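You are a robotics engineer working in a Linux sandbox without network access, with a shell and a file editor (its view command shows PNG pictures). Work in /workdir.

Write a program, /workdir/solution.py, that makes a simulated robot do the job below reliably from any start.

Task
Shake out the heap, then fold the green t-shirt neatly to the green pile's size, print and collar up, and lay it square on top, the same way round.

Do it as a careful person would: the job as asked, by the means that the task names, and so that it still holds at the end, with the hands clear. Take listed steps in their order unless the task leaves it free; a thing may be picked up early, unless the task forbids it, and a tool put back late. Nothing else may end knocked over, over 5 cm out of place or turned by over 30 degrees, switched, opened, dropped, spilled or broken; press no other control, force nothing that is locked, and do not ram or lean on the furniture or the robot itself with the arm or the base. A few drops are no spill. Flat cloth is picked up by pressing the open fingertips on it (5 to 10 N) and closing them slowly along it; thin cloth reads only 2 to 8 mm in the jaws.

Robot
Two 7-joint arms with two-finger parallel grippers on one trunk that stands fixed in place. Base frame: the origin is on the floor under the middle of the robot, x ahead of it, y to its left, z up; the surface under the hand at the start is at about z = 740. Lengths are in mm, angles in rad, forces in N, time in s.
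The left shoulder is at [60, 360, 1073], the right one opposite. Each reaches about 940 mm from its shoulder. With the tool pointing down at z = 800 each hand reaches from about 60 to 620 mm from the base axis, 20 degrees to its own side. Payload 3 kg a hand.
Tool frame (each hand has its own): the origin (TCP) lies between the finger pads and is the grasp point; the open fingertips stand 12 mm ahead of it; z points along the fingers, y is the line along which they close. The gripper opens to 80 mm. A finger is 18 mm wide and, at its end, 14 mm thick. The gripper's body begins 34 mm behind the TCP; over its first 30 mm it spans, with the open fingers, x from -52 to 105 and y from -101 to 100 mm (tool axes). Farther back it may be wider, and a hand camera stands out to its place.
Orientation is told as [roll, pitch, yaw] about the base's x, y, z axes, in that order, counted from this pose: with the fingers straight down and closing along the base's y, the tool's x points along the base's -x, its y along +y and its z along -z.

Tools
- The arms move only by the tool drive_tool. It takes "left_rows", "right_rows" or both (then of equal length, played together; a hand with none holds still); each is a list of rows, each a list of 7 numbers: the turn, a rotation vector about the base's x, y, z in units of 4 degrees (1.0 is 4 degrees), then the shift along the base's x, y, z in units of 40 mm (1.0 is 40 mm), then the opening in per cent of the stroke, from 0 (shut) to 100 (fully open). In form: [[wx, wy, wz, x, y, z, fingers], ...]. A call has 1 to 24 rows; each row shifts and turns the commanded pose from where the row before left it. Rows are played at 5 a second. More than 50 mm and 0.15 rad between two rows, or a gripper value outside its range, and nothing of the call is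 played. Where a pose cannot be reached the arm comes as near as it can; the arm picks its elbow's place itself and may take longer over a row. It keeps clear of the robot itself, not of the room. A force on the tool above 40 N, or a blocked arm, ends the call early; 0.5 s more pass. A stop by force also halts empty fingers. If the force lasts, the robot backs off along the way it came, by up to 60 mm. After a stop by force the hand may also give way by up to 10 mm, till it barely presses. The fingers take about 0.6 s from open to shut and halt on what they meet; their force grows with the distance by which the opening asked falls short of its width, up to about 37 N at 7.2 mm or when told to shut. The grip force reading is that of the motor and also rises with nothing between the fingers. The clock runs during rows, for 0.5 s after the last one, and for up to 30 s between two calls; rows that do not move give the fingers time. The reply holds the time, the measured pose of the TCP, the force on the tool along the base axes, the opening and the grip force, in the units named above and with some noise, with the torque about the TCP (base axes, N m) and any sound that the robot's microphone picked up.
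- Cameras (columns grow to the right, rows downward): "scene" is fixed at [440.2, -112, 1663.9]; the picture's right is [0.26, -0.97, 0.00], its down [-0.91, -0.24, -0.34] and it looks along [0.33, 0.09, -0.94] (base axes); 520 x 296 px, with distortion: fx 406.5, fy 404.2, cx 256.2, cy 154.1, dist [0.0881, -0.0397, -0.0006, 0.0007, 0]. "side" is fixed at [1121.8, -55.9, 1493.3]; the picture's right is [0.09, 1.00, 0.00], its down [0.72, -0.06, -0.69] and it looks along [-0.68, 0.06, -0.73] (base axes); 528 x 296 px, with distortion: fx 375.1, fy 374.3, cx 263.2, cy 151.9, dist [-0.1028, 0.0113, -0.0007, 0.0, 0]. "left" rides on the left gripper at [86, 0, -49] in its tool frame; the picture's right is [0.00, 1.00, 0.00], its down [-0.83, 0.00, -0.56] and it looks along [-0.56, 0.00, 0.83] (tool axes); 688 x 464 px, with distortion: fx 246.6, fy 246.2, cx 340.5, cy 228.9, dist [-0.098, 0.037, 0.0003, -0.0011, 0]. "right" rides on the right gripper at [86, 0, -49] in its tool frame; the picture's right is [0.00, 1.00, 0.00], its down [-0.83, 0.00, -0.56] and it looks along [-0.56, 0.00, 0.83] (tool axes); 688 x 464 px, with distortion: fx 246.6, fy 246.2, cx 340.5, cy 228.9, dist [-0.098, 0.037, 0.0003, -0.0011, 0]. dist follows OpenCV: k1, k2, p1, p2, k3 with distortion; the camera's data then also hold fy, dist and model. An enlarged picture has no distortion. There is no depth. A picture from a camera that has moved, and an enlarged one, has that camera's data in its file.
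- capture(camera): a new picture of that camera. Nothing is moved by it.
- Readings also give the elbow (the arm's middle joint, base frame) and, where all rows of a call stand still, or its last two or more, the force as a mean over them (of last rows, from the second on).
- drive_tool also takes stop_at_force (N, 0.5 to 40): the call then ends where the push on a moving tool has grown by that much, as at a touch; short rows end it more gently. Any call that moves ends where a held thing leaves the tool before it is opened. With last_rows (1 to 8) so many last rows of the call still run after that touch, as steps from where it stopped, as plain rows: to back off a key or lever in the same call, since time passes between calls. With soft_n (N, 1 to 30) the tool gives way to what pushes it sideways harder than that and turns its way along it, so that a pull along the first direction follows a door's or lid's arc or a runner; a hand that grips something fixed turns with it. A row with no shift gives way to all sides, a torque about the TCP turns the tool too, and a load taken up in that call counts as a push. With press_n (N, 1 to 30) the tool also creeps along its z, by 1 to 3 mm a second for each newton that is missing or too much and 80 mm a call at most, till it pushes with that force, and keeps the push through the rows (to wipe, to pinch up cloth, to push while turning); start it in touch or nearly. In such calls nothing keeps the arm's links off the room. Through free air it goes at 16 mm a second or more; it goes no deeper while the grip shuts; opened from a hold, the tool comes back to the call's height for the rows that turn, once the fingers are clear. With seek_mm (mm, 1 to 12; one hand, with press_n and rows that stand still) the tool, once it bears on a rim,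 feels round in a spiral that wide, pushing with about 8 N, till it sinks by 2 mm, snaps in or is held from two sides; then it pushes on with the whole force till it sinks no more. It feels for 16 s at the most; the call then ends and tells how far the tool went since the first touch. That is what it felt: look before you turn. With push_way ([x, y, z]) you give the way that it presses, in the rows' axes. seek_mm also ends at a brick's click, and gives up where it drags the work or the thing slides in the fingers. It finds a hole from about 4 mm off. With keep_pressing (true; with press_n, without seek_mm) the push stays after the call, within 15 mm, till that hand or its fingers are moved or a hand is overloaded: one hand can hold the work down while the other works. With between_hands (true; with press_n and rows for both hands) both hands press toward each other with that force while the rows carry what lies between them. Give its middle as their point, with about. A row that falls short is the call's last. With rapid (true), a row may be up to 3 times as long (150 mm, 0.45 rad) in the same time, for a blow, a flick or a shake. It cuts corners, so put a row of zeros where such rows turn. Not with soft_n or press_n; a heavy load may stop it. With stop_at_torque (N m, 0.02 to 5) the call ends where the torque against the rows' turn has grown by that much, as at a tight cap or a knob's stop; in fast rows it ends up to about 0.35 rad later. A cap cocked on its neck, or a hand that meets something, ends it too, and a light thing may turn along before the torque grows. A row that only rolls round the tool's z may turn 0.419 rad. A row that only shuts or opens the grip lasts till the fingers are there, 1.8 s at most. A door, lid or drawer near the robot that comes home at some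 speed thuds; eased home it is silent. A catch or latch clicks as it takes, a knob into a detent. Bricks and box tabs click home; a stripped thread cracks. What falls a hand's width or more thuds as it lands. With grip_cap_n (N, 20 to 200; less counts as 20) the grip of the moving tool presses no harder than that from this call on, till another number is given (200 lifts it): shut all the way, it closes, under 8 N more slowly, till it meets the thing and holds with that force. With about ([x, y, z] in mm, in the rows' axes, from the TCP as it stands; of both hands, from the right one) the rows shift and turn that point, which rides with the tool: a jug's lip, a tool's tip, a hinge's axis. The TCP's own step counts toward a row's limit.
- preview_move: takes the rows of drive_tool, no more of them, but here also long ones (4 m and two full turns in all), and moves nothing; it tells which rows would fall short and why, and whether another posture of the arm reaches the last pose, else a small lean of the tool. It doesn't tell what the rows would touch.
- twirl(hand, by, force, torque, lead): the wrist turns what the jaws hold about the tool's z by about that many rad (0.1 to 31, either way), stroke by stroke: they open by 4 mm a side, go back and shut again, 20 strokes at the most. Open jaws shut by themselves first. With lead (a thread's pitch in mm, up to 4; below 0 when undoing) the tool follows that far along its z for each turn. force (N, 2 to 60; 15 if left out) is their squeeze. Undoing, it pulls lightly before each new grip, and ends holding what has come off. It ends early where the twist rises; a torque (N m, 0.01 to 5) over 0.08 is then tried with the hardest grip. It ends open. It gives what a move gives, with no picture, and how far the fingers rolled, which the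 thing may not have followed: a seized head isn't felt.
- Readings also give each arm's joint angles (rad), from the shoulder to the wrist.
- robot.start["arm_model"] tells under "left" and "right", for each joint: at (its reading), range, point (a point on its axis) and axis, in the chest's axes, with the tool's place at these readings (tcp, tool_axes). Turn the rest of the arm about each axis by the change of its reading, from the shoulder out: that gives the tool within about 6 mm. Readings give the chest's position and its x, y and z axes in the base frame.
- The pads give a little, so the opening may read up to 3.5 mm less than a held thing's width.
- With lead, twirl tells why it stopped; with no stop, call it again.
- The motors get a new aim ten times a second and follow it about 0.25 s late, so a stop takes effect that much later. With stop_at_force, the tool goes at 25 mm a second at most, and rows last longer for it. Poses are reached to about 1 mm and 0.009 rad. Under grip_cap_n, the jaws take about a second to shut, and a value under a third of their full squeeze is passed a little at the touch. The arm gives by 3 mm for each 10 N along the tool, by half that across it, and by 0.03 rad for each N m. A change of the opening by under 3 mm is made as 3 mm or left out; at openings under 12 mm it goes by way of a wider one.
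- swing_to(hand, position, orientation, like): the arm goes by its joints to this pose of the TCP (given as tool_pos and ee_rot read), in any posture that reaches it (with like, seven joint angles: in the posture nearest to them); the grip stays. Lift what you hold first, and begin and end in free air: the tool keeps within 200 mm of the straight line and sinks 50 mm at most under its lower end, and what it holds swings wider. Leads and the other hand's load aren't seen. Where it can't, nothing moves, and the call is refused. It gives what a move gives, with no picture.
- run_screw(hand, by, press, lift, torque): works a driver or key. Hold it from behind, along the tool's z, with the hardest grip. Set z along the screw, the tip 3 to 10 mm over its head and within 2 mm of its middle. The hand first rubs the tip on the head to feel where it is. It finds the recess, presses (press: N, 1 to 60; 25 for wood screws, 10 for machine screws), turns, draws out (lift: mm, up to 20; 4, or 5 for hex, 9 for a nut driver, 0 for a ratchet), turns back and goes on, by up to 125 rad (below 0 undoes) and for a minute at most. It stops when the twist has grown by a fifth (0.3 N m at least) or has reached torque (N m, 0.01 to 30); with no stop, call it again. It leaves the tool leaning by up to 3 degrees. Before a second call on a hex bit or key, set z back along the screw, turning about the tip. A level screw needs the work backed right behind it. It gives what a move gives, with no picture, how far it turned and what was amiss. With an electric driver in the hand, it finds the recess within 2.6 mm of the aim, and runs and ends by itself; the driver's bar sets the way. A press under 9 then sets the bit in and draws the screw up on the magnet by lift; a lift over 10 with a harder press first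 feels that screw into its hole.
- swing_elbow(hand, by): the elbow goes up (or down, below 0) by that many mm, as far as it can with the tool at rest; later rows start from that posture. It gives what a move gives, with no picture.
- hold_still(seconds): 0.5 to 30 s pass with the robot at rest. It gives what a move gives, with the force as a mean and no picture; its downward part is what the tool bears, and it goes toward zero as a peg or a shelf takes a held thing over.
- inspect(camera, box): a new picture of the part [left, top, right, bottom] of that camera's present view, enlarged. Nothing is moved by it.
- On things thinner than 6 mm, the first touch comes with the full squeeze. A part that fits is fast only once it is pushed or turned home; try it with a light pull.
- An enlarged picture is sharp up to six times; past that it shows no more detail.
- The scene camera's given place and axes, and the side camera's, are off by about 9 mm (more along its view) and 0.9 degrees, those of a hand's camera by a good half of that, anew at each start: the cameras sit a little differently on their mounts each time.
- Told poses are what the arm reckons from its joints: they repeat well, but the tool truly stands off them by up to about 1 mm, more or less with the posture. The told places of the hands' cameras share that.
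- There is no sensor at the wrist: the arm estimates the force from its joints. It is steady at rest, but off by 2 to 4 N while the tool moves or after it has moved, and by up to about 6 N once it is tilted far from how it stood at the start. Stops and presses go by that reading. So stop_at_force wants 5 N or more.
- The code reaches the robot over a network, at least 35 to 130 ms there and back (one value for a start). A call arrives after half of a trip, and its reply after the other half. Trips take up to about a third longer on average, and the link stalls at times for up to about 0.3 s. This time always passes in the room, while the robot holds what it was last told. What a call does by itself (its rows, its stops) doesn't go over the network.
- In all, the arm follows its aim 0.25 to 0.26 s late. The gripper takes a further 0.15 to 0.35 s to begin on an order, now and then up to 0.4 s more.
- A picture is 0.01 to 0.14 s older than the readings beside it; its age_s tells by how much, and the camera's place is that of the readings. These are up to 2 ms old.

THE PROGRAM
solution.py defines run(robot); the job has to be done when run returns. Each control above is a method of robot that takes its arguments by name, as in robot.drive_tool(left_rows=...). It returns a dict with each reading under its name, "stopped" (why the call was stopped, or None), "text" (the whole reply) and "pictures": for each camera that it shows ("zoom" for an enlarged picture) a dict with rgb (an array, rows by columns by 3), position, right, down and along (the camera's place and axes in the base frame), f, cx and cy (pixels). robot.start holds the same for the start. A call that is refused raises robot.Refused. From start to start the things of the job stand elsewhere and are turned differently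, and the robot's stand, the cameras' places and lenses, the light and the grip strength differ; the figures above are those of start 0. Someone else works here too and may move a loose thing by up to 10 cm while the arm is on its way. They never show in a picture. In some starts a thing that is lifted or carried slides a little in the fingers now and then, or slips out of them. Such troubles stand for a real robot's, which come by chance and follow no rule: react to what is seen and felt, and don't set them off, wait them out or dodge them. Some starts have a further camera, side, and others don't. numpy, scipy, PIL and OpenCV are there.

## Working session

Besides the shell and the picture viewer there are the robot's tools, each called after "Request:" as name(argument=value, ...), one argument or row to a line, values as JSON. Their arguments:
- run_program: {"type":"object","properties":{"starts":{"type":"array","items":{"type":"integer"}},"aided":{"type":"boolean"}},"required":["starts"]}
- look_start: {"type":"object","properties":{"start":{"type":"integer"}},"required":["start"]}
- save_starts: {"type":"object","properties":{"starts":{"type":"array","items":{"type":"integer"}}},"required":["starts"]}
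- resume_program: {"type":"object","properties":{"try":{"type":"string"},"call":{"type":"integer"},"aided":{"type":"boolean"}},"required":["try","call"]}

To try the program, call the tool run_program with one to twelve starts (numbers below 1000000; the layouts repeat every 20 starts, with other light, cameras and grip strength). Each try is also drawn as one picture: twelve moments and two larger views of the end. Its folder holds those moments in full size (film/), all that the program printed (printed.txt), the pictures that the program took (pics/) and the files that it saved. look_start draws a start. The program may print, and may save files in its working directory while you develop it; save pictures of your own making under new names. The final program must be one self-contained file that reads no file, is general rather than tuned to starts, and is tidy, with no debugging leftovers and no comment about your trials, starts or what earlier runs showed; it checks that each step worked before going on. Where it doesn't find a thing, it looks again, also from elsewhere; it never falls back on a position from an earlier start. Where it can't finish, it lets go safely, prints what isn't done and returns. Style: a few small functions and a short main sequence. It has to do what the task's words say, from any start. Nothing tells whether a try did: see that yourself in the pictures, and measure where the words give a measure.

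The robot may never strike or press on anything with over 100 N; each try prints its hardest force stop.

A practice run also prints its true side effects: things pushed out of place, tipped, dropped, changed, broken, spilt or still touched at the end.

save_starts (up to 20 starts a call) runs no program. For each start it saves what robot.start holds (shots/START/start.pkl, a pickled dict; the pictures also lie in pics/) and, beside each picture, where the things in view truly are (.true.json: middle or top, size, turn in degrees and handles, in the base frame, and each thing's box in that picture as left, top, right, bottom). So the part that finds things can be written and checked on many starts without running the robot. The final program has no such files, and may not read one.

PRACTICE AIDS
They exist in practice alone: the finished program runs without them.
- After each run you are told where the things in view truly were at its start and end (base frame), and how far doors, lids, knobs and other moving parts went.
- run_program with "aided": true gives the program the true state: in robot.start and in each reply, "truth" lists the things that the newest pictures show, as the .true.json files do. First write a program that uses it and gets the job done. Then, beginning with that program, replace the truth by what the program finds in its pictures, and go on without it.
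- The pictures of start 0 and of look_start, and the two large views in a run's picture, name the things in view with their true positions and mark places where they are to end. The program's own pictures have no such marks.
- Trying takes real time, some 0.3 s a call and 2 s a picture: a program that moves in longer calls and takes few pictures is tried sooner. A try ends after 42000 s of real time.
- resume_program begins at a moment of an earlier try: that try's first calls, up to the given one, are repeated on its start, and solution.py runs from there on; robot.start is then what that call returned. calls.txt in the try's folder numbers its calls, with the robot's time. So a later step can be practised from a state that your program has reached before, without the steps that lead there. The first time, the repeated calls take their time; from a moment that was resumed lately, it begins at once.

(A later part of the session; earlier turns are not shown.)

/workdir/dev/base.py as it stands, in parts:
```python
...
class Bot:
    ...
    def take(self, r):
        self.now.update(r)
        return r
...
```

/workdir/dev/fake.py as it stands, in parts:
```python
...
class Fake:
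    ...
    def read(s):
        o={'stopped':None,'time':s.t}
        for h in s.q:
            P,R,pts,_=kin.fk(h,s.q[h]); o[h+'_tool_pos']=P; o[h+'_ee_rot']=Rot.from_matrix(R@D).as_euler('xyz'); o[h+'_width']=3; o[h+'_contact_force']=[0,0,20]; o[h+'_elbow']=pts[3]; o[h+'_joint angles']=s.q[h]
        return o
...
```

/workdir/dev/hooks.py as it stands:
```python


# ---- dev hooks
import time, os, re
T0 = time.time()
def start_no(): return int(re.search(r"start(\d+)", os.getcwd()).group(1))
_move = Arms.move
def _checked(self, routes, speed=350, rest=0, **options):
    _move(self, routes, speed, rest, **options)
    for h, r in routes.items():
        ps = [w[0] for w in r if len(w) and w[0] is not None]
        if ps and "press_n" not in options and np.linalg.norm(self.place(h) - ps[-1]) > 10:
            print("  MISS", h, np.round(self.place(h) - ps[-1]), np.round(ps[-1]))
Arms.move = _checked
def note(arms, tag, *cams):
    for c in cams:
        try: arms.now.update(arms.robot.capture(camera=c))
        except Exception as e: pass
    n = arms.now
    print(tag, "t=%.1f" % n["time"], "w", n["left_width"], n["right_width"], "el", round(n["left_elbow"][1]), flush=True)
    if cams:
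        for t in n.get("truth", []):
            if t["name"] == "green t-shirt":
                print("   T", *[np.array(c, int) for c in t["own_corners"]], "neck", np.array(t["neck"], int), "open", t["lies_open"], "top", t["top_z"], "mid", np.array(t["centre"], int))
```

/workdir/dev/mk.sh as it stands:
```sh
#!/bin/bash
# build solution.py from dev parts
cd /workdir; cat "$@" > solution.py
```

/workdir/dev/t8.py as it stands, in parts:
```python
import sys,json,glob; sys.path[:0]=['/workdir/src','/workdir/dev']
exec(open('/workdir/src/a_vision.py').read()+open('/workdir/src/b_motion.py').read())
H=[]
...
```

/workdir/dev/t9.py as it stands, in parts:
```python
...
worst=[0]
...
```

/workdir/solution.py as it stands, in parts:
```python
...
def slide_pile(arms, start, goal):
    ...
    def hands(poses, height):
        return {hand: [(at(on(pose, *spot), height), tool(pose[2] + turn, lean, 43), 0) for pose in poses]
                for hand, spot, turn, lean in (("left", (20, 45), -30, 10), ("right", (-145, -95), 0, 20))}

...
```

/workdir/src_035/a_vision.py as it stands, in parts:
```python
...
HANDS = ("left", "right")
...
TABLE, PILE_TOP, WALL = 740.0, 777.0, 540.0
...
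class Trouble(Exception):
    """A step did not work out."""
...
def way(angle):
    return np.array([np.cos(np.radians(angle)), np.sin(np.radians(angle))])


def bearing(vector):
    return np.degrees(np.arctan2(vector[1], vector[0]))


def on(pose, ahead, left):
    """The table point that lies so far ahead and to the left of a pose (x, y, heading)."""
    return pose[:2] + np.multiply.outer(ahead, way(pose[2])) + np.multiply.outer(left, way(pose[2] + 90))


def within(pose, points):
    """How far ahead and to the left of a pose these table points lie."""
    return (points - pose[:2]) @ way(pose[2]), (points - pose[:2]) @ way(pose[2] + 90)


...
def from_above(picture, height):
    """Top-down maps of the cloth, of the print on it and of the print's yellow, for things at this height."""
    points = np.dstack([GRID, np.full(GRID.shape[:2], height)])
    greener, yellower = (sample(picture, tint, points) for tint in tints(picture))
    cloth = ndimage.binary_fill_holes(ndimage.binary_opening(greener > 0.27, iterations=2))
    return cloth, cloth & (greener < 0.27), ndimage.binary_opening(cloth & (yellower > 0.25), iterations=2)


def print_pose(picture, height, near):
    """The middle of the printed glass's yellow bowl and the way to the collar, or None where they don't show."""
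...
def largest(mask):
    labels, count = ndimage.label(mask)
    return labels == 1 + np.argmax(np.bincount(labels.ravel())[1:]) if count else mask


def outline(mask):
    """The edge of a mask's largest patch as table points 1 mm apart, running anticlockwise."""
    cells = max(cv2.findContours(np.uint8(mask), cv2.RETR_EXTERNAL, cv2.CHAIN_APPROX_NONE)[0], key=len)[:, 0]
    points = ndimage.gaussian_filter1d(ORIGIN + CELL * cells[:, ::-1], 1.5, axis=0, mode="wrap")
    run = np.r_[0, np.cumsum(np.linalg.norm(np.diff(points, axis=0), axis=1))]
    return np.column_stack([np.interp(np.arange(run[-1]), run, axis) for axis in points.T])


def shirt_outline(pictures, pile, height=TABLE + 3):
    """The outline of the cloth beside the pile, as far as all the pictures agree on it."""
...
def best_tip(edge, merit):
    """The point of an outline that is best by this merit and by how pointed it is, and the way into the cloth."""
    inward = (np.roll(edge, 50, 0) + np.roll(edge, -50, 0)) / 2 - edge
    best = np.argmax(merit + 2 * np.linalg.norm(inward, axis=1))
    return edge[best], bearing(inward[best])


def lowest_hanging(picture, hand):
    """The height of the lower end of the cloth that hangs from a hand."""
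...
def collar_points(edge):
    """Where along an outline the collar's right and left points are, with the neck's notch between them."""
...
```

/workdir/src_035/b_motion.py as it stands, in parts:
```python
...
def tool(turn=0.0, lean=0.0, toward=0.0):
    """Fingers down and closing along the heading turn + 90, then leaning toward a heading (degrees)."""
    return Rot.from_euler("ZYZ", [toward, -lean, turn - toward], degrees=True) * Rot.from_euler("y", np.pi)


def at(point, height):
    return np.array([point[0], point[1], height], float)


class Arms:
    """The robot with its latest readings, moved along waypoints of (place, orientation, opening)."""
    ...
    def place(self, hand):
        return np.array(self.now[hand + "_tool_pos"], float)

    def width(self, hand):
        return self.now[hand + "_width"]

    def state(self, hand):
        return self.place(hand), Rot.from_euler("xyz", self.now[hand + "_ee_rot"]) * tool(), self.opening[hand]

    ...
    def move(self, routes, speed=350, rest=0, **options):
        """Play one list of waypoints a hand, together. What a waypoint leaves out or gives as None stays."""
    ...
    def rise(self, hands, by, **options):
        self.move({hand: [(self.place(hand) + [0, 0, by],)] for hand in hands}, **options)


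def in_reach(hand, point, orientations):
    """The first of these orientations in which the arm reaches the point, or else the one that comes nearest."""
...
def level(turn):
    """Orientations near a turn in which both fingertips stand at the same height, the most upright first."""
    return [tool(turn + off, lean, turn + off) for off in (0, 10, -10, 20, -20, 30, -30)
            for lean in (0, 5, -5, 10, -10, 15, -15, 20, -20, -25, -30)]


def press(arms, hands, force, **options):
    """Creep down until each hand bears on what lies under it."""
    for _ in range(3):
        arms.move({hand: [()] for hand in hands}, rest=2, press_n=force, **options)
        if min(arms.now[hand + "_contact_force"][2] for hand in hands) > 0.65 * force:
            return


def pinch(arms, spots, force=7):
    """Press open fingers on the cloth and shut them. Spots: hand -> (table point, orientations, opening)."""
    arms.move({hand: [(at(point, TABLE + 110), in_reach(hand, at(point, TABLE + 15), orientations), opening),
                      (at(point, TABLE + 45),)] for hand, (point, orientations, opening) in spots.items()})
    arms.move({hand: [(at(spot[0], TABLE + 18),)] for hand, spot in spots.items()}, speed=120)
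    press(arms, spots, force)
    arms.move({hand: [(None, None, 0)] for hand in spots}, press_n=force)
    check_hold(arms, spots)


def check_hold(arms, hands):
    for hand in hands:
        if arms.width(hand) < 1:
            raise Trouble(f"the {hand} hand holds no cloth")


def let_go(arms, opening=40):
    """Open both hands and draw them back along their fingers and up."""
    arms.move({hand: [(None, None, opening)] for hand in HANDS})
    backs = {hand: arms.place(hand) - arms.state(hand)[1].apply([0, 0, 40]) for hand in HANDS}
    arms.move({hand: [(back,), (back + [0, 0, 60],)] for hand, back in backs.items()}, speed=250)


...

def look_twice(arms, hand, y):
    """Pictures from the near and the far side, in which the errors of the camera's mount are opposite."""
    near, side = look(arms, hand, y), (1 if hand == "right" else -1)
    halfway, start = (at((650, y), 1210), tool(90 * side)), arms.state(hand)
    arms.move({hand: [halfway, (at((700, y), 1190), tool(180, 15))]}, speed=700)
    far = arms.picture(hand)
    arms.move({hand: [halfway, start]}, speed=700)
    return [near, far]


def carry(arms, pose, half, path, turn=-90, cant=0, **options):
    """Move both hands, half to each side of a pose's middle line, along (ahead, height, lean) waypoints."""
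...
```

View /workdir/dev/v.png

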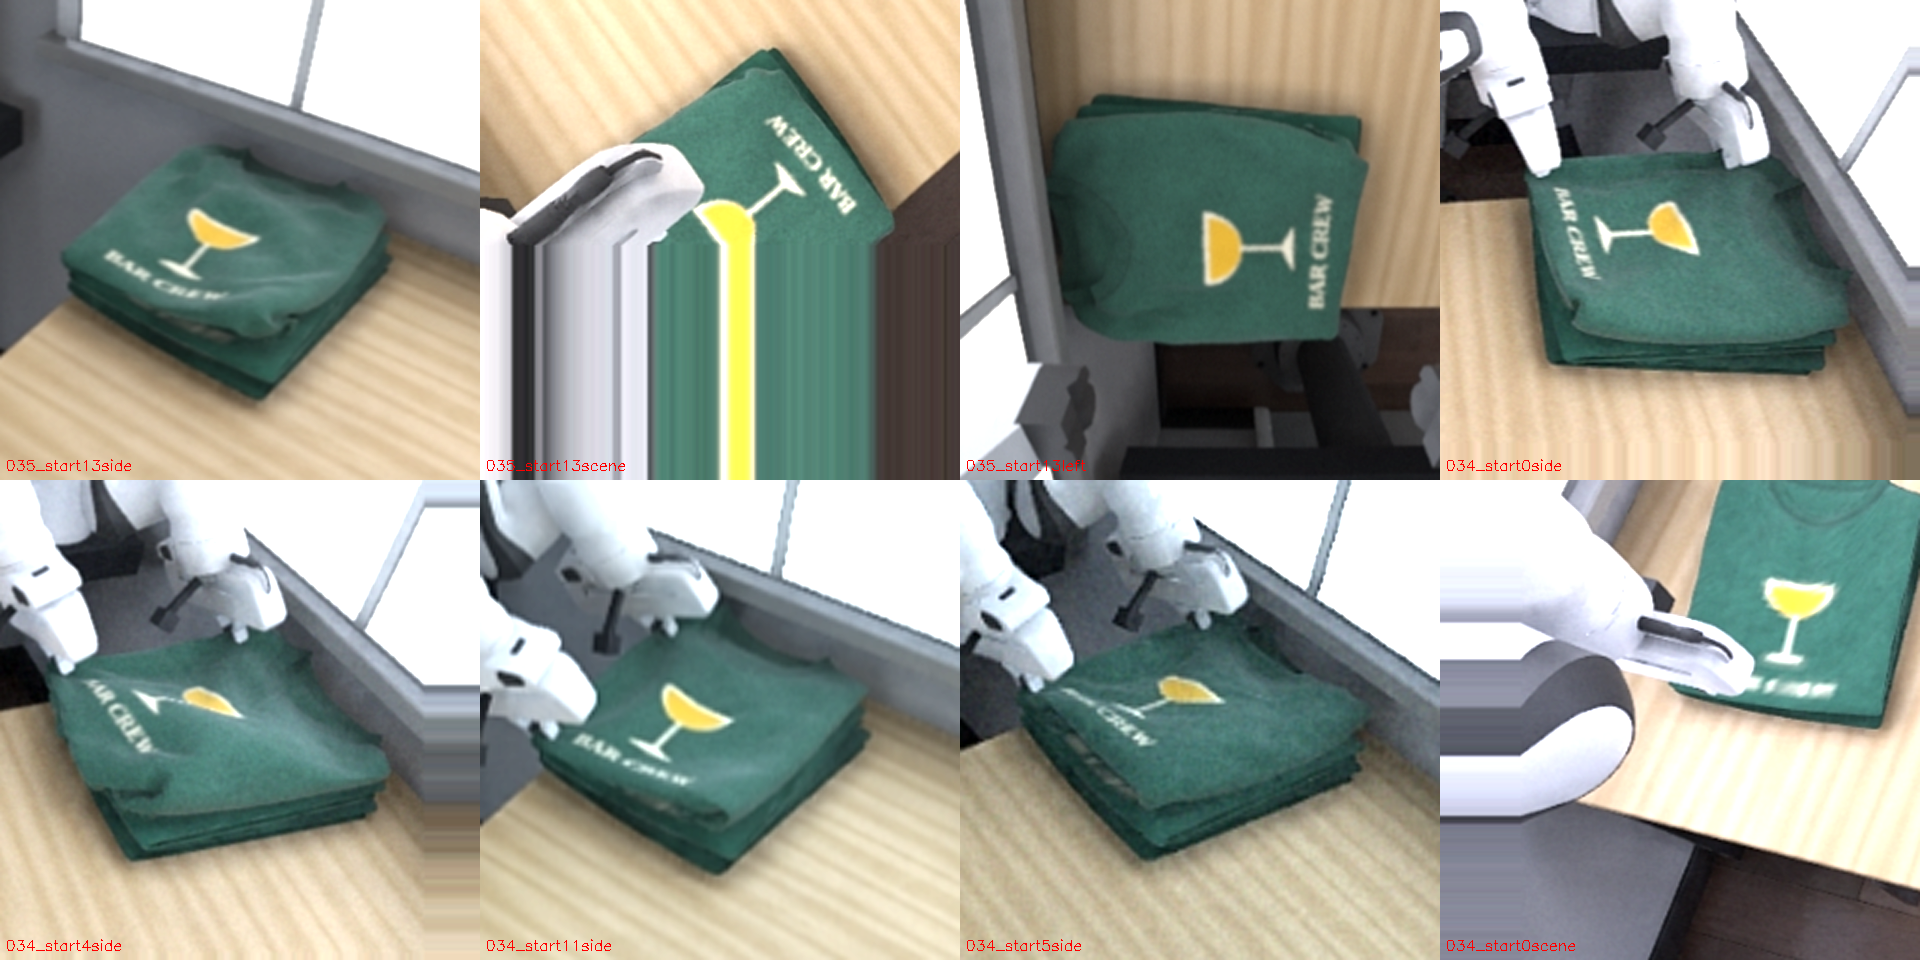

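```bash
cd /workdir; python3 - <<'E'
s=open('src/b_motion.py').read()
a=s.index('def pinch('); b=s.index('def check_hold')
s=s[:a]+'''def pinch(arms, spots, force=7, surface=TABLE):
    """Press open fingers on the cloth and shut them. Spots: hand -> (table point, orientations, opening)."""
    arms.move({hand: [(at(point, surface + 110), in_reach(hand, at(point, surface + 15), orientations), opening),
                      (at(point, surface + 55),)] for hand, (point, orientations, opening) in spots.items()})
    arms.move({hand: [(at(spot[0], surface + 20),)] for hand, spot in spots.items()}, speed=90)
    press(arms, spots, force)
    arms.move({hand: [(None, None, 0)] for hand in spots}, press_n=force)
    check_hold(arms, spots)


def holds(arms, hand):
    return 1 < arms.width(hand) < 20 and arms.opening[hand] == 0


'''+s[b:]
s=s.replace("        if arms.width(hand) < 1:\n","        if not holds(arms, hand):\n")
a=s.index('def let_go('); b=s.index('def look_twice')
s=s[:a]+'''def let_go(arms, hands=HANDS, opening=40):
    """Open the hands and draw them back along their fingers and up."""
    arms.move({hand: [(None, None, opening)] for hand in hands})
    backs = {hand: arms.place(hand) - arms.state(hand)[1].apply([0, 0, 40]) for hand in hands}
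    arms.move({hand: [(back,), (back + [0, 0, 60],)] for hand, back in backs.items()}, speed=250)


def twist(arms, wanted):
    """Twist the raised left upper arm so that its elbow will miss the wall: turn the hand low, turn it back high."""
    high, low = at((590, 220), 1220), at((790, 200), 910)
    for _ in range(3):
        (first, _, third), here = arms.now["left_joint angles"][:3], arms.state("left")
        swing = np.clip(50 * (wanted - first + third), -65, 65)
        if abs(swing) < 13:
            return
        arms.move({"left": [(high, tool(-50 - swing)), (low, tool(-50 - swing, 12)), (low, tool(-50 + swing, 12)),
                            (high, tool(-50 + swing)), here]}, speed=650)
        note(arms, f"twist {first - third:.2f}")  # DEV


def look(arms, hand, y):
    """A picture of the table from high above this y, with the other hand out of the way."""
    sides = {"left": max(y + 380, 220), "right": min(y - 380, -220), hand: y}
    arms.move({each: [(at((590, sides[each]), 1220), tool(0, -5), 80)] for each in HANDS}, speed=500, rest=1)
    return arms.picture(hand)


'''+s[b:]
s=s.replace("tool(180, 15))]}, speed=700)\n    far","tool(180, 15))]}, speed=700, rest=1)\n    far")
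open('src/b_motion.py','w').write(s)
E
cat > src/c_steps.py <<'E'


# ---------------------------------------------------------------- the pile

ASIDE = np.array([590.0, 319.0, 80.0])    # the pile's pose where it leaves room and both hands reach all over it
BARE = np.array([-38.0, 0.0, 0.0, PILE_TOP])   # the print on the bare pile: ahead, left, turn and height


def find_print(arms, near, height):
    """The pose of the print on top of the pile, and the pictures that show it."""
    for y in (min(near[1], 300), 170):
        pictures = look_twice(arms, "left", y)
        glasses = [print_pose(picture, height, near[:2]) for picture in pictures]
        if all(glass is not None for glass in glasses):
            return np.mean(glasses, 0), pictures
    raise Trouble("the print on top of the pile is not in sight")


def find_pile(arms, near, top=BARE):
    glass = find_print(arms, near, top[3])[0] - [0, 0, top[2]]
    return np.r_[on(glass, -top[0], -top[1]), glass[2]]


def course(start, goal):
    """Poses of the pile on its way to a goal, clear of the wall."""
    path = np.linspace(start, goal, 13)[1:]
    path[:-1, 1] = np.minimum(path[:-1, 1], [WALL - 25 - abs(way(turn)) @ [143, 186] for turn in path[:-1, 2]])
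    return path


def slide_pile(arms, start, goal):
    """Press on the bare pile with both hands and slide it from one pose to another."""
    def hands(poses, height):
        return {hand: [(at(on(pose, *spot), height), tool(pose[2] + turn, lean, 43), 0) for pose in poses]
                for hand, spot, turn, lean in (("left", (25, 35), -30, 5), ("right", (-145, -95), 0, 20))}

    twist(arms, T1 if start[2] < 40 else 0)
    arms.move(hands([start], PILE_TOP + 110))
    arms.move(hands([start], PILE_TOP + 25), speed=150)
    press(arms, HANDS, 6, push_way=[0, 0, -1])
    press(arms, HANDS, 10, push_way=[0, 0, -1])
    height = np.mean([arms.place(hand)[2] for hand in HANDS])
    arms.move(hands(course(start, goal), height), speed=100, press_n=10, push_way=[0, 0, -1])
    note(arms, "slid")  # DEV
    arms.rise(HANDS, 90)


def set_pile_aside(arms, near):
    """See to it that the bare pile stands at its place for the work; returns its pose."""
    for _ in range(4):
        pile = find_pile(arms, near)
        print("pile", np.round(pile))  # DEV
        if np.all(abs(pile - ASIDE) < [14, 14, 5]):
            return pile
        slide_pile(arms, pile, ASIDE)
        near = ASIDE
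    raise Trouble("the pile does not slide to its place")


def turn_pile(arms, start, goal):
    """Take the loaded pile between both hands by its near corners and turn it."""
    def hands(poses, half, height=TABLE + 21):
        return {hand: [(at(on(pose, -158, side * half), height), tool(pose[2] + turn, lean, pose[2]), 0)
                       for pose in poses] for hand, side, turn, lean in (("left", 1, -90, 0), ("right", -1, 0, 20))}

    twist(arms, T4)
    arms.move(hands([start], 174, TABLE + 130), speed=300)
    note(arms, "above")  # DEV
    arms.move(hands([start], 174), speed=100)
    arms.move(hands([start], 155), speed=60)
    arms.move({hand: [()] for hand in HANDS}, rest=5, press_n=8, between_hands=True)
    note(arms, "squeezed")  # DEV
    half = np.linalg.norm(arms.place("left") - arms.place("right")) / 2
    arms.move(hands(course(start, goal), half), speed=80, press_n=8, between_hands=True)
    note(arms, "turned", "side")  # DEV
    arms.move(hands([goal], 168), speed=100)
    arms.rise(HANDS, 100)


def push_pile(arms, start, goal):
    """Push the loaded pile ahead with the open fingers against its near edge."""
    def hand(poses, gap, height=TABLE + 21):
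        return {"left": [(at(on(pose, -196 - gap, 35), height), tool(pose[2]), 80) for pose in poses]}

    twist(arms, T5)
    arms.move(hand([start], 22, TABLE + 130), speed=300)
    arms.move(hand([start], 22), speed=100)
    arms.move(hand([start, *course(start, goal)], 0), speed=80)
    note(arms, "pushed", "side")  # DEV
    arms.move(hand([goal], 25), speed=100)
    arms.rise(["left"], 150)


def return_pile(arms, home, top):
    """Turn the pile back and push it to where it stood, until it is seen there."""
    goal = home + [0, 0, 10]
    near = ASIDE
    for _ in range(4):
        pile = find_pile(arms, near, top)
        print("pile", np.round(pile), "off", np.round(pile - home))  # DEV
        if np.linalg.norm(pile[:2] - home[:2]) < 30 and abs(pile[2] - home[2]) < 20:
            return
        near = np.r_[goal[:2] - 80 * way((goal[2] + 28) / 2), 28]
        if pile[2] > 40 or abs(within(pile, near[:2])[1]) > 30:
            turn_pile(arms, pile, near)
        else:
            push_pile(arms, pile, goal)
            near = goal
    raise Trouble("the pile is not back in its place")


# ---------------------------------------------------------------- the t-shirt

FLAT = np.array([0.0, -138.0, 0.0])       # the line along which the t-shirt is spread out
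HALVED = np.array([558.0, -220.0, 12.0])  # the middle of its fold when it is laid down doubled
BOWL_TO_FOLD, HALF_WIDTH = 142, 136
T1, T2, T3, T4, T5 = -0.5, 0.0, 0.3, 1.1, 0.4  # DEV


def take_tip(arms, pile):
    """Pinch the heap with the right hand by the tip that stands out most."""
    edge = shirt_outline(look_twice(arms, "right", -220) + [arms.picture("left")], pile, TABLE + 12)
    middle = edge.mean(0)
    tip, inward = best_tip(edge, np.linalg.norm(edge - middle, axis=1))
    note(arms, f"tip {np.round(tip)} {inward:.0f}")  # DEV
    twist(arms, T2)
    pinch(arms, {"right": (tip + 3 * way(inward), level(inward % 180 - 90), 46)})
    arms.move({"right": [(at(middle, 1050),)]})


def trail(arms):
    """Let the t-shirt hang from the right hand and drag its lowest end over the table; returns its length."""
    arms.move({"right": [(at((620, -80), 1620), tool(-20, 60, 25))],
               "left": [(at((620, 250), 960), tool(-80, 35, -60), 80)]}, rest=2)
    check_hold(arms, ["right"])
    ends = [lowest_hanging(arms.picture("left"), arms.place("right"))]
    arms.rise(["right"], 0)
    ends.append(lowest_hanging(arms.picture("left"), arms.place("right")))
    length = 1620 - np.mean(ends)
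    note(arms, f"hang {length}", "side")  # DEV
    arms.move({"right": [(at((610, 70), TABLE + length + 30), tool(-20, 65, 35))],
               "left": [(at((560, 300), 1050), tool(-60))]}, speed=200, rest=1)
    arms.move({"right": [(at((640, -170), TABLE + length - 50), tool(-50, 50, 15)),
                         (at((650, -480), TABLE + length - 260), tool(-80, 35, 0))],
               "left": [(), (at((560, 80), 1050), tool(-40))]}, speed=250, rest=2)
    return length


def spread(arms, pile):
    """Take the corner that hangs lowest with the left hand too, and draw the t-shirt out over the table."""
    length = trail(arms)
    edge = shirt_outline([arms.picture("left")], pile, TABLE + 8)
    tip, inward = best_tip(edge, edge[:, 1])
    note(arms, f"tip {np.round(tip)} {inward:.0f}", "side")  # DEV
    pinch(arms, {"left": (tip + 17 * way(inward), level(inward % 180 - 180), 56)})
    arms.rise(["left"], 150)
    half = (length - 35) / 2
    line = np.array([0, 350 - half, 0])
    carry(arms, line, half, [(600, 1320, 25)], speed=300)
    note(arms, "diag", "side")  # DEV
    carry(arms, line, half, [(480, 1250, 10), (490, 1170, 10), (815, 900, 20), (940, 830, 32)], speed=250)
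    note(arms, "out")  # DEV
    let_go(arms, ["left"])
    arms.move({"left": [(at((590, 60), 1220), tool(-20, -5), 80)]}, speed=450, rest=1)
    area = cv2.contourArea(np.float32(shirt_outline([arms.picture("left")], pile)))
    note(arms, f"area {area:.0f}")  # DEV
    if area < 110000:
        arms.move({"left": [(at((590, 250), 1220),)], "right": [(at((700, -300), 1150),)]})
        raise Trouble("the t-shirt does not lie spread out")
    let_go(arms, ["right"])


def take_shoulders(arms, pile):
    """Pinch both shoulders of the t-shirt that lies with its collar toward the robot; returns half their distance."""
    picture = look(arms, "right", -200)
    note(arms, "spread", "side")  # DEV
    edge = shirt_outline([picture], pile)
    for first, second in collar_points(edge):
        left, right = edge.take([first - 140, second + 140], 0, mode="wrap")
        turn = bearing(right - left)
        print(np.round([left, right]).tolist(), round(turn), print_pose(picture, TABLE, edge.mean(0)))  # DEV
        if -145 < turn < -25 and max(left[0], right[0]) < 900:
            twist(arms, T2)
            pinch(arms, {hand: (point + 8 * way(turn + 90), level(turn), 40)
                         for hand, point in zip(HANDS, (left, right))})
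            return np.linalg.norm(right - left) / 2
    raise Trouble("the shoulders do not lie open")


def shake_out(arms, half):
    """Shake the t-shirt by its shoulders and draw it onto the table, collar ahead."""
    arms.rise(HANDS, 200)
    carry(arms, FLAT, half, [(520, 1450, 25)])
    carry(arms, FLAT, half, [(520, 1380, 25), (520, 1470, 25)] * 2, speed=500)
    note(arms, "shaken", "side")  # DEV
    carry(arms, FLAT, half, [(390, 1400, 10), (390, 1150, 5), (720, 900, 15), (885, 805, 28)], speed=250)
    note(arms, "flat", "side")  # DEV
    let_go(arms)


def seam_spots(picture, pile):
    """Where the flat t-shirt's side seams cross the line at half its length."""
    glass, edge = print_pose(picture, TABLE + 3, on(FLAT, 750, 0)), shirt_outline([picture], pile)
    if glass is None:
        raise Trouble("the print does not show")
    ahead, left = within(glass, edge)
    line = left[abs(ahead + BOWL_TO_FOLD) < 20]
    print("flat", np.round(glass), np.round([line.max(), line.min(), ahead.max()]))  # DEV
    return on(glass, -BOWL_TO_FOLD, np.array([line.max() - 10, line.min() + 10]))


def fold_in_half(arms, pile):
    """Lift the flat t-shirt by both side seams at half its length and lay it down with the hem under the collar."""
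    left, right = np.mean([seam_spots(picture, pile) for picture in look_twice(arms, "right", FLAT[1])], 0)
    twist(arms, T2)
    pinch(arms, {hand: (spot, level(bearing(right - left)), 40) for hand, spot in zip(HANDS, (left, right))})
    note(arms, "seams")  # DEV
    half = np.linalg.norm(right - left) / 2 + 8
    arms.rise(HANDS, 390, speed=300)
    carry(arms, HALVED, half, [(380, 1135, 40)], speed=230, rest=2)
    note(arms, "doubled", "side")  # DEV
    carry(arms, HALVED, half, [(362, 1075, 40), (60, 772, 5), (0, 762, 0)], speed=180)
    let_go(arms, opening=30)


def end_spots(picture, pile):
    """Two points on the line of the left side's fold: over the hem near the shoulder, and at the lower edge."""
    glass, edge = print_pose(picture, TABLE + 6, on(HALVED, 140, 0)), shirt_outline([picture], pile, TABLE + 5)
    if glass is None:
        raise Trouble("the print does not show")
    ahead, left = within(glass, edge)
    aside = left[np.argmax(np.where((left > 25) & (left < 125), ahead, 0))] + HALF_WIDTH - 70
    top, fold = ahead[abs(left - aside) < 5].max(), ahead[abs(left - HALF_WIDTH) < 5].min()
    print("halved", np.round(glass), np.round([ahead.max(), aside, top, fold]))  # DEV
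    return on(glass, fold + np.array([260, 14]), np.array([aside, HALF_WIDTH]))


def fold_onto(arms, pile):
    """Lift the doubled t-shirt along its left third and lay it on the pile, with both sides turned under."""
    top, fold = np.mean([end_spots(picture, pile) for picture in look_twice(arms, "right", -150)], 0)
    note(arms, "halved", "side")  # DEV
    twist(arms, T3)
    grip = [tool(bearing(top - fold), 20, bearing(top - fold))]
    pinch(arms, {"left": (top, grip, 50), "right": (fold, grip, 44)}, 10)
    note(arms, "ends")  # DEV
    half = np.linalg.norm(top - fold) / 2
    across = np.r_[on(pile, half - 166, 0), pile[2] - 90]
    arms.move({hand: [(arms.place(hand) + [-40, 0, 300],)] for hand in HANDS}, speed=250)
    carry(arms, across, half, [(-76, 1290, 0)], 90, 20, speed=250, rest=2)
    note(arms, "over", "side")  # DEV
    carry(arms, across, half, [(-66, 1275, 0), (143, 1066, 20)], 90, 20, speed=180)
    note(arms, "reverse", "side")  # DEV
    carry(arms, across, half, [(-110, 822, 0), (-134, 806, -4)], 90, 15, speed=180)
    note(arms, "down", "side")  # DEV
    let_go(arms, opening=24)


def check_fold(arms, pile):
    """Look at the folded t-shirt on the pile; returns its print's place there."""
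    glass, pictures = find_print(arms, pile, PILE_TOP + 30)
    top = np.r_[within(pile, glass[:2]), glass[2] - pile[2], PILE_TOP + 30]
    ahead, left = within(pile, outline(largest(np.logical_and(*[from_above(p, PILE_TOP + 10)[0] for p in pictures]))))
    print("top", np.round(top), "reach", np.round([ahead.max(), ahead.min(), left.max(), left.min()]))  # DEV
    note(arms, "folded", "side", "scene")  # DEV
    return top
E
cat > dev/t13.py <<'E'
# elbow along the whole job with the min-norm fake
from t9 import *
import itertools
def note(a,tag,*c):
    q=a.now['left_joint angles']
    if not tag.startswith(('squeezed','twist','area','hang','halved','spread')): print(f"{tag[:5]} {worst[0]:.0f}/{q[0]-q[2]:.1f}/{q[5]:.1f}",end=' | '); worst[0]=0
S.note=note; S.check_hold=lambda *a: None; S.print=lambda *a: None
def fresh(t):
    f=Fake(); a=Arms(f); a.move({'left':[(at((590,300),1220),tool(0,-5))]}); f.q['left'][0]+=t/2; f.q['left'][2]-=t/2; a.now=f.read(); worst[0]=0; return a
S.twist=lambda *a: None
what=sys.argv[1]
HOMES=([836,265,7],[841,276,-17],[820,330,11],[784,341,-7],[738,303,17],[735,323,-7],[710,288,1])
for t in map(float,sys.argv[2:]):
    if what=='slide':
        for h in HOMES[1:4]+HOMES[5:6]:
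            a=fresh(t); print(t,h,end=' '); slide_pile(a,np.array(h,float),ASIDE); look_twice(a,'left',300); note(a,'look'); look_twice(a,'right',-220); note(a,'look');print()
    if what=='back':
        for h in HOMES:
            a=fresh(t); print(t,h,end=' '); g=np.array(h,float)+[0,0,10]; Q=np.r_[g[:2] - 80 * way((g[2] + 28) / 2), 28]
            turn_pile(a,ASIDE,Q); look_twice(a,'left',min(Q[1],300)); note(a,'look'); a=fresh(t-0.7); push_pile(a,Q,g); look_twice(a,'left',300); note(a,'look'); print()
    if what=='spread':
        for inward in (-60,-95,-120):
            a=fresh(t); print(t,inward,end=' '); S.lowest_hanging=lambda *k: 850; S.shirt_outline=lambda *k: np.array([[0,0],[0,900],[900,900.]]); S.best_tip=lambda *k: (np.array([620,-130.]),inward)
            look(a,'right',-220); spread(a,ASIDE); look(a,'right',-200); note(a,'look'); print()
    if what=='shake':
        a=fresh(t); print(t,end=' '); look(a,'right',-200); pinch(a,{'left':(np.array([560,-60.]),level(-47),40),'right':(np.array([840,-350.]),level(-47),40)}); shake_out(a,200); look(a,'right',-138); note(a,'look')
        S.seam_spots=lambda *k: np.array([[620,95],[620,-360.]]); S.end_spots=lambda *k: on(HALVED,np.array([252,6.]),136)
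        fold_in_half(a,ASIDE); look(a,'right',-150); note(a,'look'); print()
    if what=='onto':
        a=fresh(t); print(t,end=' '); S.end_spots=lambda *k: on(HALVED,np.array([252,6.]),136); fold_onto(a,ASIDE); look_twice(a,'left',300); note(a,'look'); print()
E
bash dev/mk.sh src/a_vision.py src/b_motion.py src/c_steps.py dev/hooks.py; cd dev; (python3 t13.py slide -0.5 0; python3 t13.py spread -0.25 0.25 0.6;  python3 t13.py shake -0.4 0 0.4 0.8; python3 t13.py onto -0.3 0 0.3 0.6 0.9; python3 t13.py back 0.9 1.3) 2>&1 | cut -c1-200
```

```text
-0.5 [841, 276, -17]    short left (167, 0, (np.float64(810.0), np.float64(322.0), np.float64(802.0))) [ 0.01  1.73 -0.19  0.1  -0.05  2.72  0.81]
   short left (39, 0, (np.float64(518.0), np.float64(423.0), np.float64(808.0))) [-0.16  1.73 -0.06  0.1   0.11  2.95  1.09]
slid 413/-0.1/2.9 |    short left (45, 0, (np.float64(534.0), np.float64(432.0), np.float64(938.0))) [-0.19  1.73 -0.01  0.1   0.23  3.12  1.26]
   short left (1249, 0, (np.float64(576.0), np.float64(327.0), np.float64(1149.0))) [ 2.86  1.73 -2.76  2.91  0.36  0.02 -0.03]
   short left (59, 0, (np.float64(350.0), np.float64(299.0), np.float64(1399.0))) [ 2.66 -0.11 -2.53  1.72 -0.11  1.07 -2.98]
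   short left (32, 0, (np.float64(250.0), np.float64(298.0), np.float64(1462.0))) [ 2.62  1.73 -2.63  2.81  1.23  0.22 -0.66]
look 545/5.3/0.2 | look 241/3.3/1.6 | 
-0.5 [820, 330, 11] slid 385/0.1/0.3 | look 356/0.1/1.6 | look 339/0.1/1.6 | 
-0.5 [784, 341, -7] slid 394/0.2/0.3 | look 358/0.3/1.6 | look 338/0.3/1.6 | 
-0.5 [735, 323, -7] slid 390/0.3/0.3 | look 358/0.3/1.6 | look 338/0.3/1.6 | 
0.0 [841, 276, -17] slid 351/0.5/0.3 | look 363/0.7/1.6 | look 337/0.7/1.6 | 
0.0 [820, 330, 11] slid 362/0.6/0.3 | look 365/0.9/1.6 | look 337/0.9/1.6 | 
0.0 [784, 341, -7] slid 367/0.7/0.3 | look 367/1.0/1.6 | look 337/1.0/1.6 | 
0.0 [735, 323, -7] slid 360/0.7/0.3 | look 367/1.0/1.6 | look 336/1.0/1.6 | 
-0.25 -60 tip [ 352/-0.1/1.0 | diag 354/-0.1/1.1 | out 365/-0.1/0.5 | look 363/0.8/1.6 | 
-0.25 -95 tip [ 352/-0.1/1.0 | diag 346/-0.3/1.1 | out 377/-0.2/0.5 | look 372/0.5/1.6 | 
-0.25 -120 tip [ 352/-0.1/1.0 | diag 340/-0.4/1.1 | out 385/-0.2/0.5 | look 378/0.4/1.6 | 
0.25 -60 tip [ 360/0.4/1.0 | diag 378/0.4/1.1 | out 393/0.2/0.5 | look 343/1.5/1.6 | 
0.25 -95 tip [ 360/0.4/1.0 | diag 371/0.3/1.1 | out 380/0.1/0.5 | look 348/1.3/1.6 | 
0.25 -120 tip [ 360/0.4/1.0 | diag 365/0.1/1.1 | out 370/0.1/0.5 | look 352/1.1/1.6 | 
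0.6 -60 tip [ 366/0.8/1.0 | diag 397/0.8/1.1 | out 424/0.4/0.5 | look 333/2.1/1.6 | 
0.6 -95 tip [ 366/0.8/1.0 | diag 389/0.6/1.1 | out 411/0.4/0.5 | look 335/1.9/1.6 | 
0.6 -120 tip [ 366/0.8/1.0 | diag 383/0.5/1.1 | out 401/0.3/0.5 | look 339/1.7/1.6 | 
-0.4 shake 345/-0.5/1.7 | flat 332/0.1/0.4 | look 343/-0.1/1.6 | seams 343/-0.1/0.5 | doubl 318/0.1/0.9 | look 341/-0.5/1.6 | 
0.0 shake 346/-0.1/1.7 | flat 358/0.4/0.4 | look 343/0.5/1.6 | seams 343/0.3/0.5 | doubl 304/0.5/0.9 | look 340/0.2/1.6 | 
0.4 shake 346/0.4/1.7 | flat 380/0.6/0.4 | look 343/1.1/1.6 | seams 343/0.7/0.5 | doubl 291/1.0/0.8 | look 339/1.0/1.6 | 
0.8 shake 347/0.8/1.7 | flat 400/0.8/0.3 | look 342/1.7/1.6 | seams 342/1.1/0.6 | doubl 277/1.3/0.8 | look 341/1.8/1.6 | 
-0.3 ends 349/0.3/0.7 | over 366/0.2/1.5 | rever 366/0.2/0.7 | down 368/0.2/0.4 | look 368/0.5/1.6 | 
0.0 ends 350/0.5/0.7 | over 380/0.5/1.5 | rever 378/0.5/0.7 | down 356/0.6/0.3 | look 380/0.9/1.6 | 
0.3 ends 351/0.7/0.7 | over 395/0.8/1.6 | rever 392/0.8/0.6 | down 345/0.9/0.3 | look 396/1.3/1.6 | 
0.6 ends 352/0.8/0.7 | over 412/1.1/1.6 | rever 408/1.2/0.6 | down 333/1.2/0.3 | look 418/2.0/1.6 | 
0.9 ends 353/1.0/0.7 | over 431/1.4/1.6 | rever 427/1.5/0.6 | down 317/1.4/0.3 | look 518/2.8/1.6 | 
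0.9 [836, 265, 7] above 385/0.9/0.4 | turne 342/0.0/0.3 | look 351/-0.0/1.6 | pushe 352/0.1/0.5 | look 353/-0.0/1.6 | 
0.9 [841, 276, -17] above 385/0.9/0.4 | turne 354/-0.0/0.3 | look 360/-0.1/1.6 | pushe 376/-0.2/0.5 | look 377/-0.4/1.6 | 
0.9 [820, 330, 11] above 385/0.9/0.4 | turne 371/-0.1/0.2 | look 376/-0.2/1.6 | pushe 353/0.0/0.4 | look 352/0.0/1.6 | 
0.9 [784, 341, -7] above 385/0.9/0.4 | turne 382/-0.2/0.2 | look 388/-0.5/1.6 | pushe 382/-0.2/0.3 | look 381/-0.4/1.6 | 
0.9 [738, 303, 17] above 385/0.9/0.4 | turne 357/-0.1/0.1 | look 363/-0.5/1.6 | pushe 354/0.1/0.3 | look 352/0.0/1.6 | 
0.9 [735, 323, -7] above 385/0.9/0.4 | turne 375/-0.1/0.1 | look 380/-0.7/1.6 | pushe 381/-0.3/0.3 | look 380/-0.5/1.6 | 
0.9 [710, 288, 1] above 385/0.9/0.4 | turne 353/-0.0/0.0 | look 360/-0.7/1.6 | pushe 356/-0.2/0.2 | look 358/-0.5/1.6 | 
1.3 [836, 265, 7] above 402/1.3/0.4 | turne 331/0.3/0.3 | look 350/0.5/1.6 | pushe 355/0.3/0.5 | look 353/0.4/1.6 | 
1.3 [841, 276, -17] above 402/1.3/0.4 | turne 331/0.2/0.3 | look 355/0.5/1.6 | pushe 355/0.0/0.5 | look 355/0.0/1.6 | 
1.3 [820, 330, 11] above 402/1.3/0.4 | turne 347/0.2/0.2 | look 361/0.3/1.6 | pushe 357/0.3/0.4 | look 354/0.5/1.6 | 
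1.3 [784, 341, -7] above 402/1.3/0.4 | turne 360/0.1/0.2 | look 366/0.2/1.6 | pushe 362/0.0/0.3 | look 360/0.1/1.6 | 
1.3 [738, 303, 17] above 402/1.3/0.4 | turne 338/0.2/0.1 | look 363/0.2/1.6 | pushe 363/0.3/0.3 | look 356/0.5/1.6 | 
1.3 [735, 323, -7] above 402/1.3/0.4 | turne 356/0.1/0.1 | look 365/0.0/1.6 | pushe 366/-0.0/0.3 | look 359/-0.0/1.6 | 
1.3 [710, 288, 1] above 402/1.3/0.4 | turne 337/0.1/0.0 | look 364/0.1/1.6 | pushe 367/0.1/0.2 | look 353/0.1/1.6 | 
```

```bash
cd /workdir; python3 - <<'E'
s=open('src/c_steps.py').read()
s=s.replace('("left", (25, 35), -30, 5)','("left", (20, 45), -30, 10)')
s=s.replace("twist(arms, T1 if start[2] < 40 else 0)","twist(arms, 0)")
s=s.replace("T1, T2, T3, T4, T5 = -0.5, 0.0, 0.3, 1.1, 0.4","T2, T3, T4, T5 = 0.0, 0.15, 1.2, 0.5")
s=s.replace('''    twist(arms, T4)
''','''    twist(arms, T4)
    arms.move({"left": [(at((640, 200), 950),)]})
''')
open('src/c_steps.py','w').write(s)
s=open('src/b_motion.py').read()
s=s.replace("if abs(swing) < 13:","if abs(swing) < 9:")
open('src/b_motion.py','w').write(s)
E
cat > dev/q7.py <<'E'

def note(arms, tag, *c):
    n = arms.now
    print(tag, *[f"{h[0]}{np.round(n[h+'_tool_pos']).astype(int)} F{np.round(n[h+'_contact_force']).astype(int)}" for h in HANDS], "el", round(n["left_elbow"][1]), "tw %.2f" % (n["left_joint angles"][0] - n["left_joint angles"][2]))
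def run(robot):
    arms = Arms(robot)
    try:
        home = find_pile(arms, np.array([780, 300]))
        slide_pile(arms, home, ASIDE)
        pile = set_pile_aside(arms, ASIDE)
        return_pile(arms, home, BARE)
    except Trouble as e:
        print("TROUBLE", e); note(arms, "end")
E
bash dev/mk.sh src/a_vision.py src/b_motion.py src/c_steps.py dev/hooks.py dev/q7.py; python3 -c "import solution"
```

```text
(no output)
```

Request:
run_program(
  starts=[18,5,19,13],
  aided=true,
)

```text
start 18: the program ran to its end; ended at 86 s after 49 calls; force stops 0; side effects: none; picture: runs/038_start18/film.png
truly, at the start (base frame, mm): green t-shirt middle [698.0, -233.0, 784.0], its own corners (two of the hem, then the upper outer ends) [[792.0, -225.0, 743.0], [688.0, -251.0, 742.0], [779.0, -108.0, 752.0], [767.0, -292.0, 741.0]], the middle of its top edge [589.0, -201.0, 744.0], 12% lying open; folded green t-shirt middle [784.0, 341.0, 769.0], turned -97.0 degrees; folded green t-shirt middle [787.0, 329.0, 749.0], turned -100.0 degrees
truly, at the end (base frame, mm): green t-shirt middle [698.0, -233.0, 784.0], its own corners (two of the hem, then the upper outer ends) [[792.0, -225.0, 743.0], [688.0, -251.0, 742.0], [779.0, -108.0, 752.0], [767.0, -292.0, 741.0]], the middle of its top edge [589.0, -201.0, 744.0], 12% lying open
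slid l[552 344 788] F[ 6 -6 10] r[658 159 791] F[-4 -7 11] el 291 tw 0.88
pile [598. 320.  79.]
pile [598. 320.  79.] off [-190.  -21.   86.]
twist 0.73 l[ 589  298 1219] F[0 0 1] r[ 589 -220 1220] F[-1 -1  0] el 357 tw 1.23
above l[398 198 870] F[1 1 0] r[740 133 870] F[0 0 0] el 347 tw 1.23
squeezed l[420 194 760] F[-6  1  0] r[716 136 762] F[ 3 -1  0] el 248 tw 0.87
turned l[504 381 762] F[-2  2  1] r[640 111 759] F[-1 -5 -2] el 366 tw -0.01
pile [723. 332.  28.] off [-65.  -9.  34.]
twist 0.02 l[ 589  299 1219] F[0 0 2] r[ 590 -221 1220] F[-1 -1 -1] el 353 tw 0.42
pushed l[589 366 761] F[-2  1  1] r[ 590 -221 1220] F[-1 -1  0] el 363 tw -0.01
pile [799. 354.   5.] off [11. 12. 11.]

start 5: the program ran to its end; ended at 90 s after 49 calls; force stops 0; side effects: none; picture: runs/038_start5/film.png
truly, at the start (base frame, mm): green t-shirt middle [698.0, -233.0, 784.0], its own corners (two of the hem, then the upper outer ends) [[792.0, -225.0, 743.0], [688.0, -251.0, 742.0], [779.0, -108.0, 752.0], [767.0, -292.0, 741.0]], the middle of its top edge [589.0, -201.0, 744.0], 12% lying open; folded green t-shirt middle [841.0, 276.0, 769.0], turned -107.0 degrees; folded green t-shirt middle [841.0, 276.0, 749.0], turned -109.0 degrees
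truly, at the end (base frame, mm): green t-shirt middle [698.0, -233.0, 784.0], its own corners (two of the hem, then the upper outer ends) [[792.0, -225.0, 743.0], [688.0, -251.0, 742.0], [779.0, -108.0, 752.0], [767.0, -292.0, 741.0]], the middle of its top edge [589.0, -201.0, 744.0], 12% lying open
slid l[552 344 788] F[ 6 -8 10] r[660 158 791] F[-1 -6 10] el 316 tw 0.61
pile [595. 321.  80.]
pile [595. 321.  80.] off [-249.   45.   96.]
twist 0.40 l[ 591  298 1220] F[ 0 -1  1] r[ 590 -220 1220] F[ 0  0 -1] el 356 tw 1.17
above l[396 196 870] F[ 0  0 -2] r[739 135 870] F[1 0 0] el 346 tw 1.16
squeezed l[420 193 761] F[-6  3  2] r[716 138 763] F[7 0 2] el 253 tw 0.79
turned l[558 322 762] F[-3  8 -1] r[695  52 760] F[ 5 -6  3] el 335 tw 0.17
pile [776. 274.  28.] off [-68.  -2.  45.]
twist 0.15 l[ 590  261 1220] F[ 0  0 -1] r[ 590 -220 1221] F[0 0 0] el 347 tw 0.46
pushed l[653 332 761] F[ 1 -1  0] r[ 590 -220 1221] F[-1  1  1] el 353 tw -0.01
pile [864. 290.  -1.] off [20. 14. 16.]

start 19: the program ran to its end; ended at 83 s after 48 calls; force stops 0; side effects: none; picture: runs/038_start19/film.png
truly, at the start (base frame, mm): green t-shirt middle [698.0, -233.0, 784.0], its own corners (two of the hem, then the upper outer ends) [[792.0, -225.0, 743.0], [688.0, -251.0, 742.0], [779.0, -108.0, 752.0], [767.0, -292.0, 741.0]], the middle of its top edge [589.0, -201.0, 744.0], 12% lying open; folded green t-shirt middle [710.0, 288.0, 769.0], turned -89.0 degrees; folded green t-shirt middle [716.0, 281.0, 749.0], turned -92.0 degrees
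truly, at the end (base frame, mm): green t-shirt middle [698.0, -233.0, 784.0], its own corners (two of the hem, then the upper outer ends) [[792.0, -225.0, 743.0], [688.0, -251.0, 742.0], [779.0, -108.0, 752.0], [767.0, -292.0, 741.0]], the middle of its top edge [589.0, -201.0, 744.0], 12% lying open
slid l[551 344 789] F[ 5 -5 10] r[659 159 792] F[-1 -3  9] el 298 tw 0.81
pile [601. 322.  78.]
pile [601. 322.  78.] off [-113.   32.   76.]
twist 0.63 l[ 589  300 1220] F[-1  0 -1] r[ 590 -220 1220] F[1 0 0] el 358 tw 1.04
above l[398 205 869] F[ 0 -2  2] r[737 131 870] F[-1  0  2] el 347 tw 1.07
squeezed l[421 201 761] F[-8  3  2] r[715 134 763] F[4 0 5] el 254 tw 0.83
turned l[431 322 761] F[-5  9 -1] r[568  54 760] F[ 6 -8  2] el 344 tw 0.05
pile [652. 280.  30.] off [-62. -10.  28.]
twist -0.09 l[ 590  264 1220] F[-1 -2  0] r[ 590 -221 1221] F[1 0 0] el 347 tw 0.35
pushed l[515 284 761] F[-2 -3  0] r[ 590 -220 1221] F[0 0 1] el 343 tw -0.04
pile [720. 298.  14.] off [ 6.  8. 13.]

start 13: the program ran to its end; ended at 80 s after 48 calls; force stops 0; side effects: none; picture: runs/038_start13/film.png
truly, at the start (base frame, mm): green t-shirt middle [682.0, -187.0, 784.0], its own corners (two of the hem, then the upper outer ends) [[588.0, -195.0, 743.0], [692.0, -169.0, 742.0], [601.0, -313.0, 752.0], [613.0, -128.0, 741.0]], the middle of its top edge [791.0, -219.0, 744.0], 12% lying open; folded green t-shirt middle [820.0, 330.0, 769.0], turned -79.0 degrees; folded green t-shirt middle [825.0, 330.0, 749.0], turned -82.0 degrees
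truly, at the end (base frame, mm): green t-shirt middle [682.0, -187.0, 784.0], its own corners (two of the hem, then the upper outer ends) [[588.0, -195.0, 743.0], [692.0, -169.0, 742.0], [601.0, -313.0, 752.0], [613.0, -128.0, 741.0]], the middle of its top edge [791.0, -219.0, 744.0], 12% lying open
slid l[552 344 789] F[ 8 -6 11] r[660 159 792] F[ 3 -4 10] el 299 tw 0.79
pile [597. 324.  79.]
pile [597. 324.  79.] off [-224.   -5.   69.]
twist 0.83 l[ 590  300 1220] F[ 2 -3  2] r[ 590 -221 1220] F[ 2 -2  0] el 356 tw 1.23
above l[397 201 870] F[ 2 -1  0] r[739 137 870] F[ 3 -2  2] el 349 tw 1.23
squeezed l[419 197 761] F[-6  1  1] r[715 140 762] F[ 7 -5  3] el 249 tw 0.88
turned l[541 357 761] F[-3  7  1] r[678  87 760] F[  5 -12   4] el 348 tw 0.12
pile [761. 305.  26.] off [-60. -25.  15.]
twist 0.13 l[ 590  297 1219] F[3 0 1] r[ 590 -220 1220] F[1 0 1] el 353 tw 0.46
pushed l[626 293 761] F[ 2 -2  2] r[ 590 -221 1220] F[0 0 0] el 316 tw 0.28
pile [832. 314.  15.] off [ 11. -16.   4.]
```

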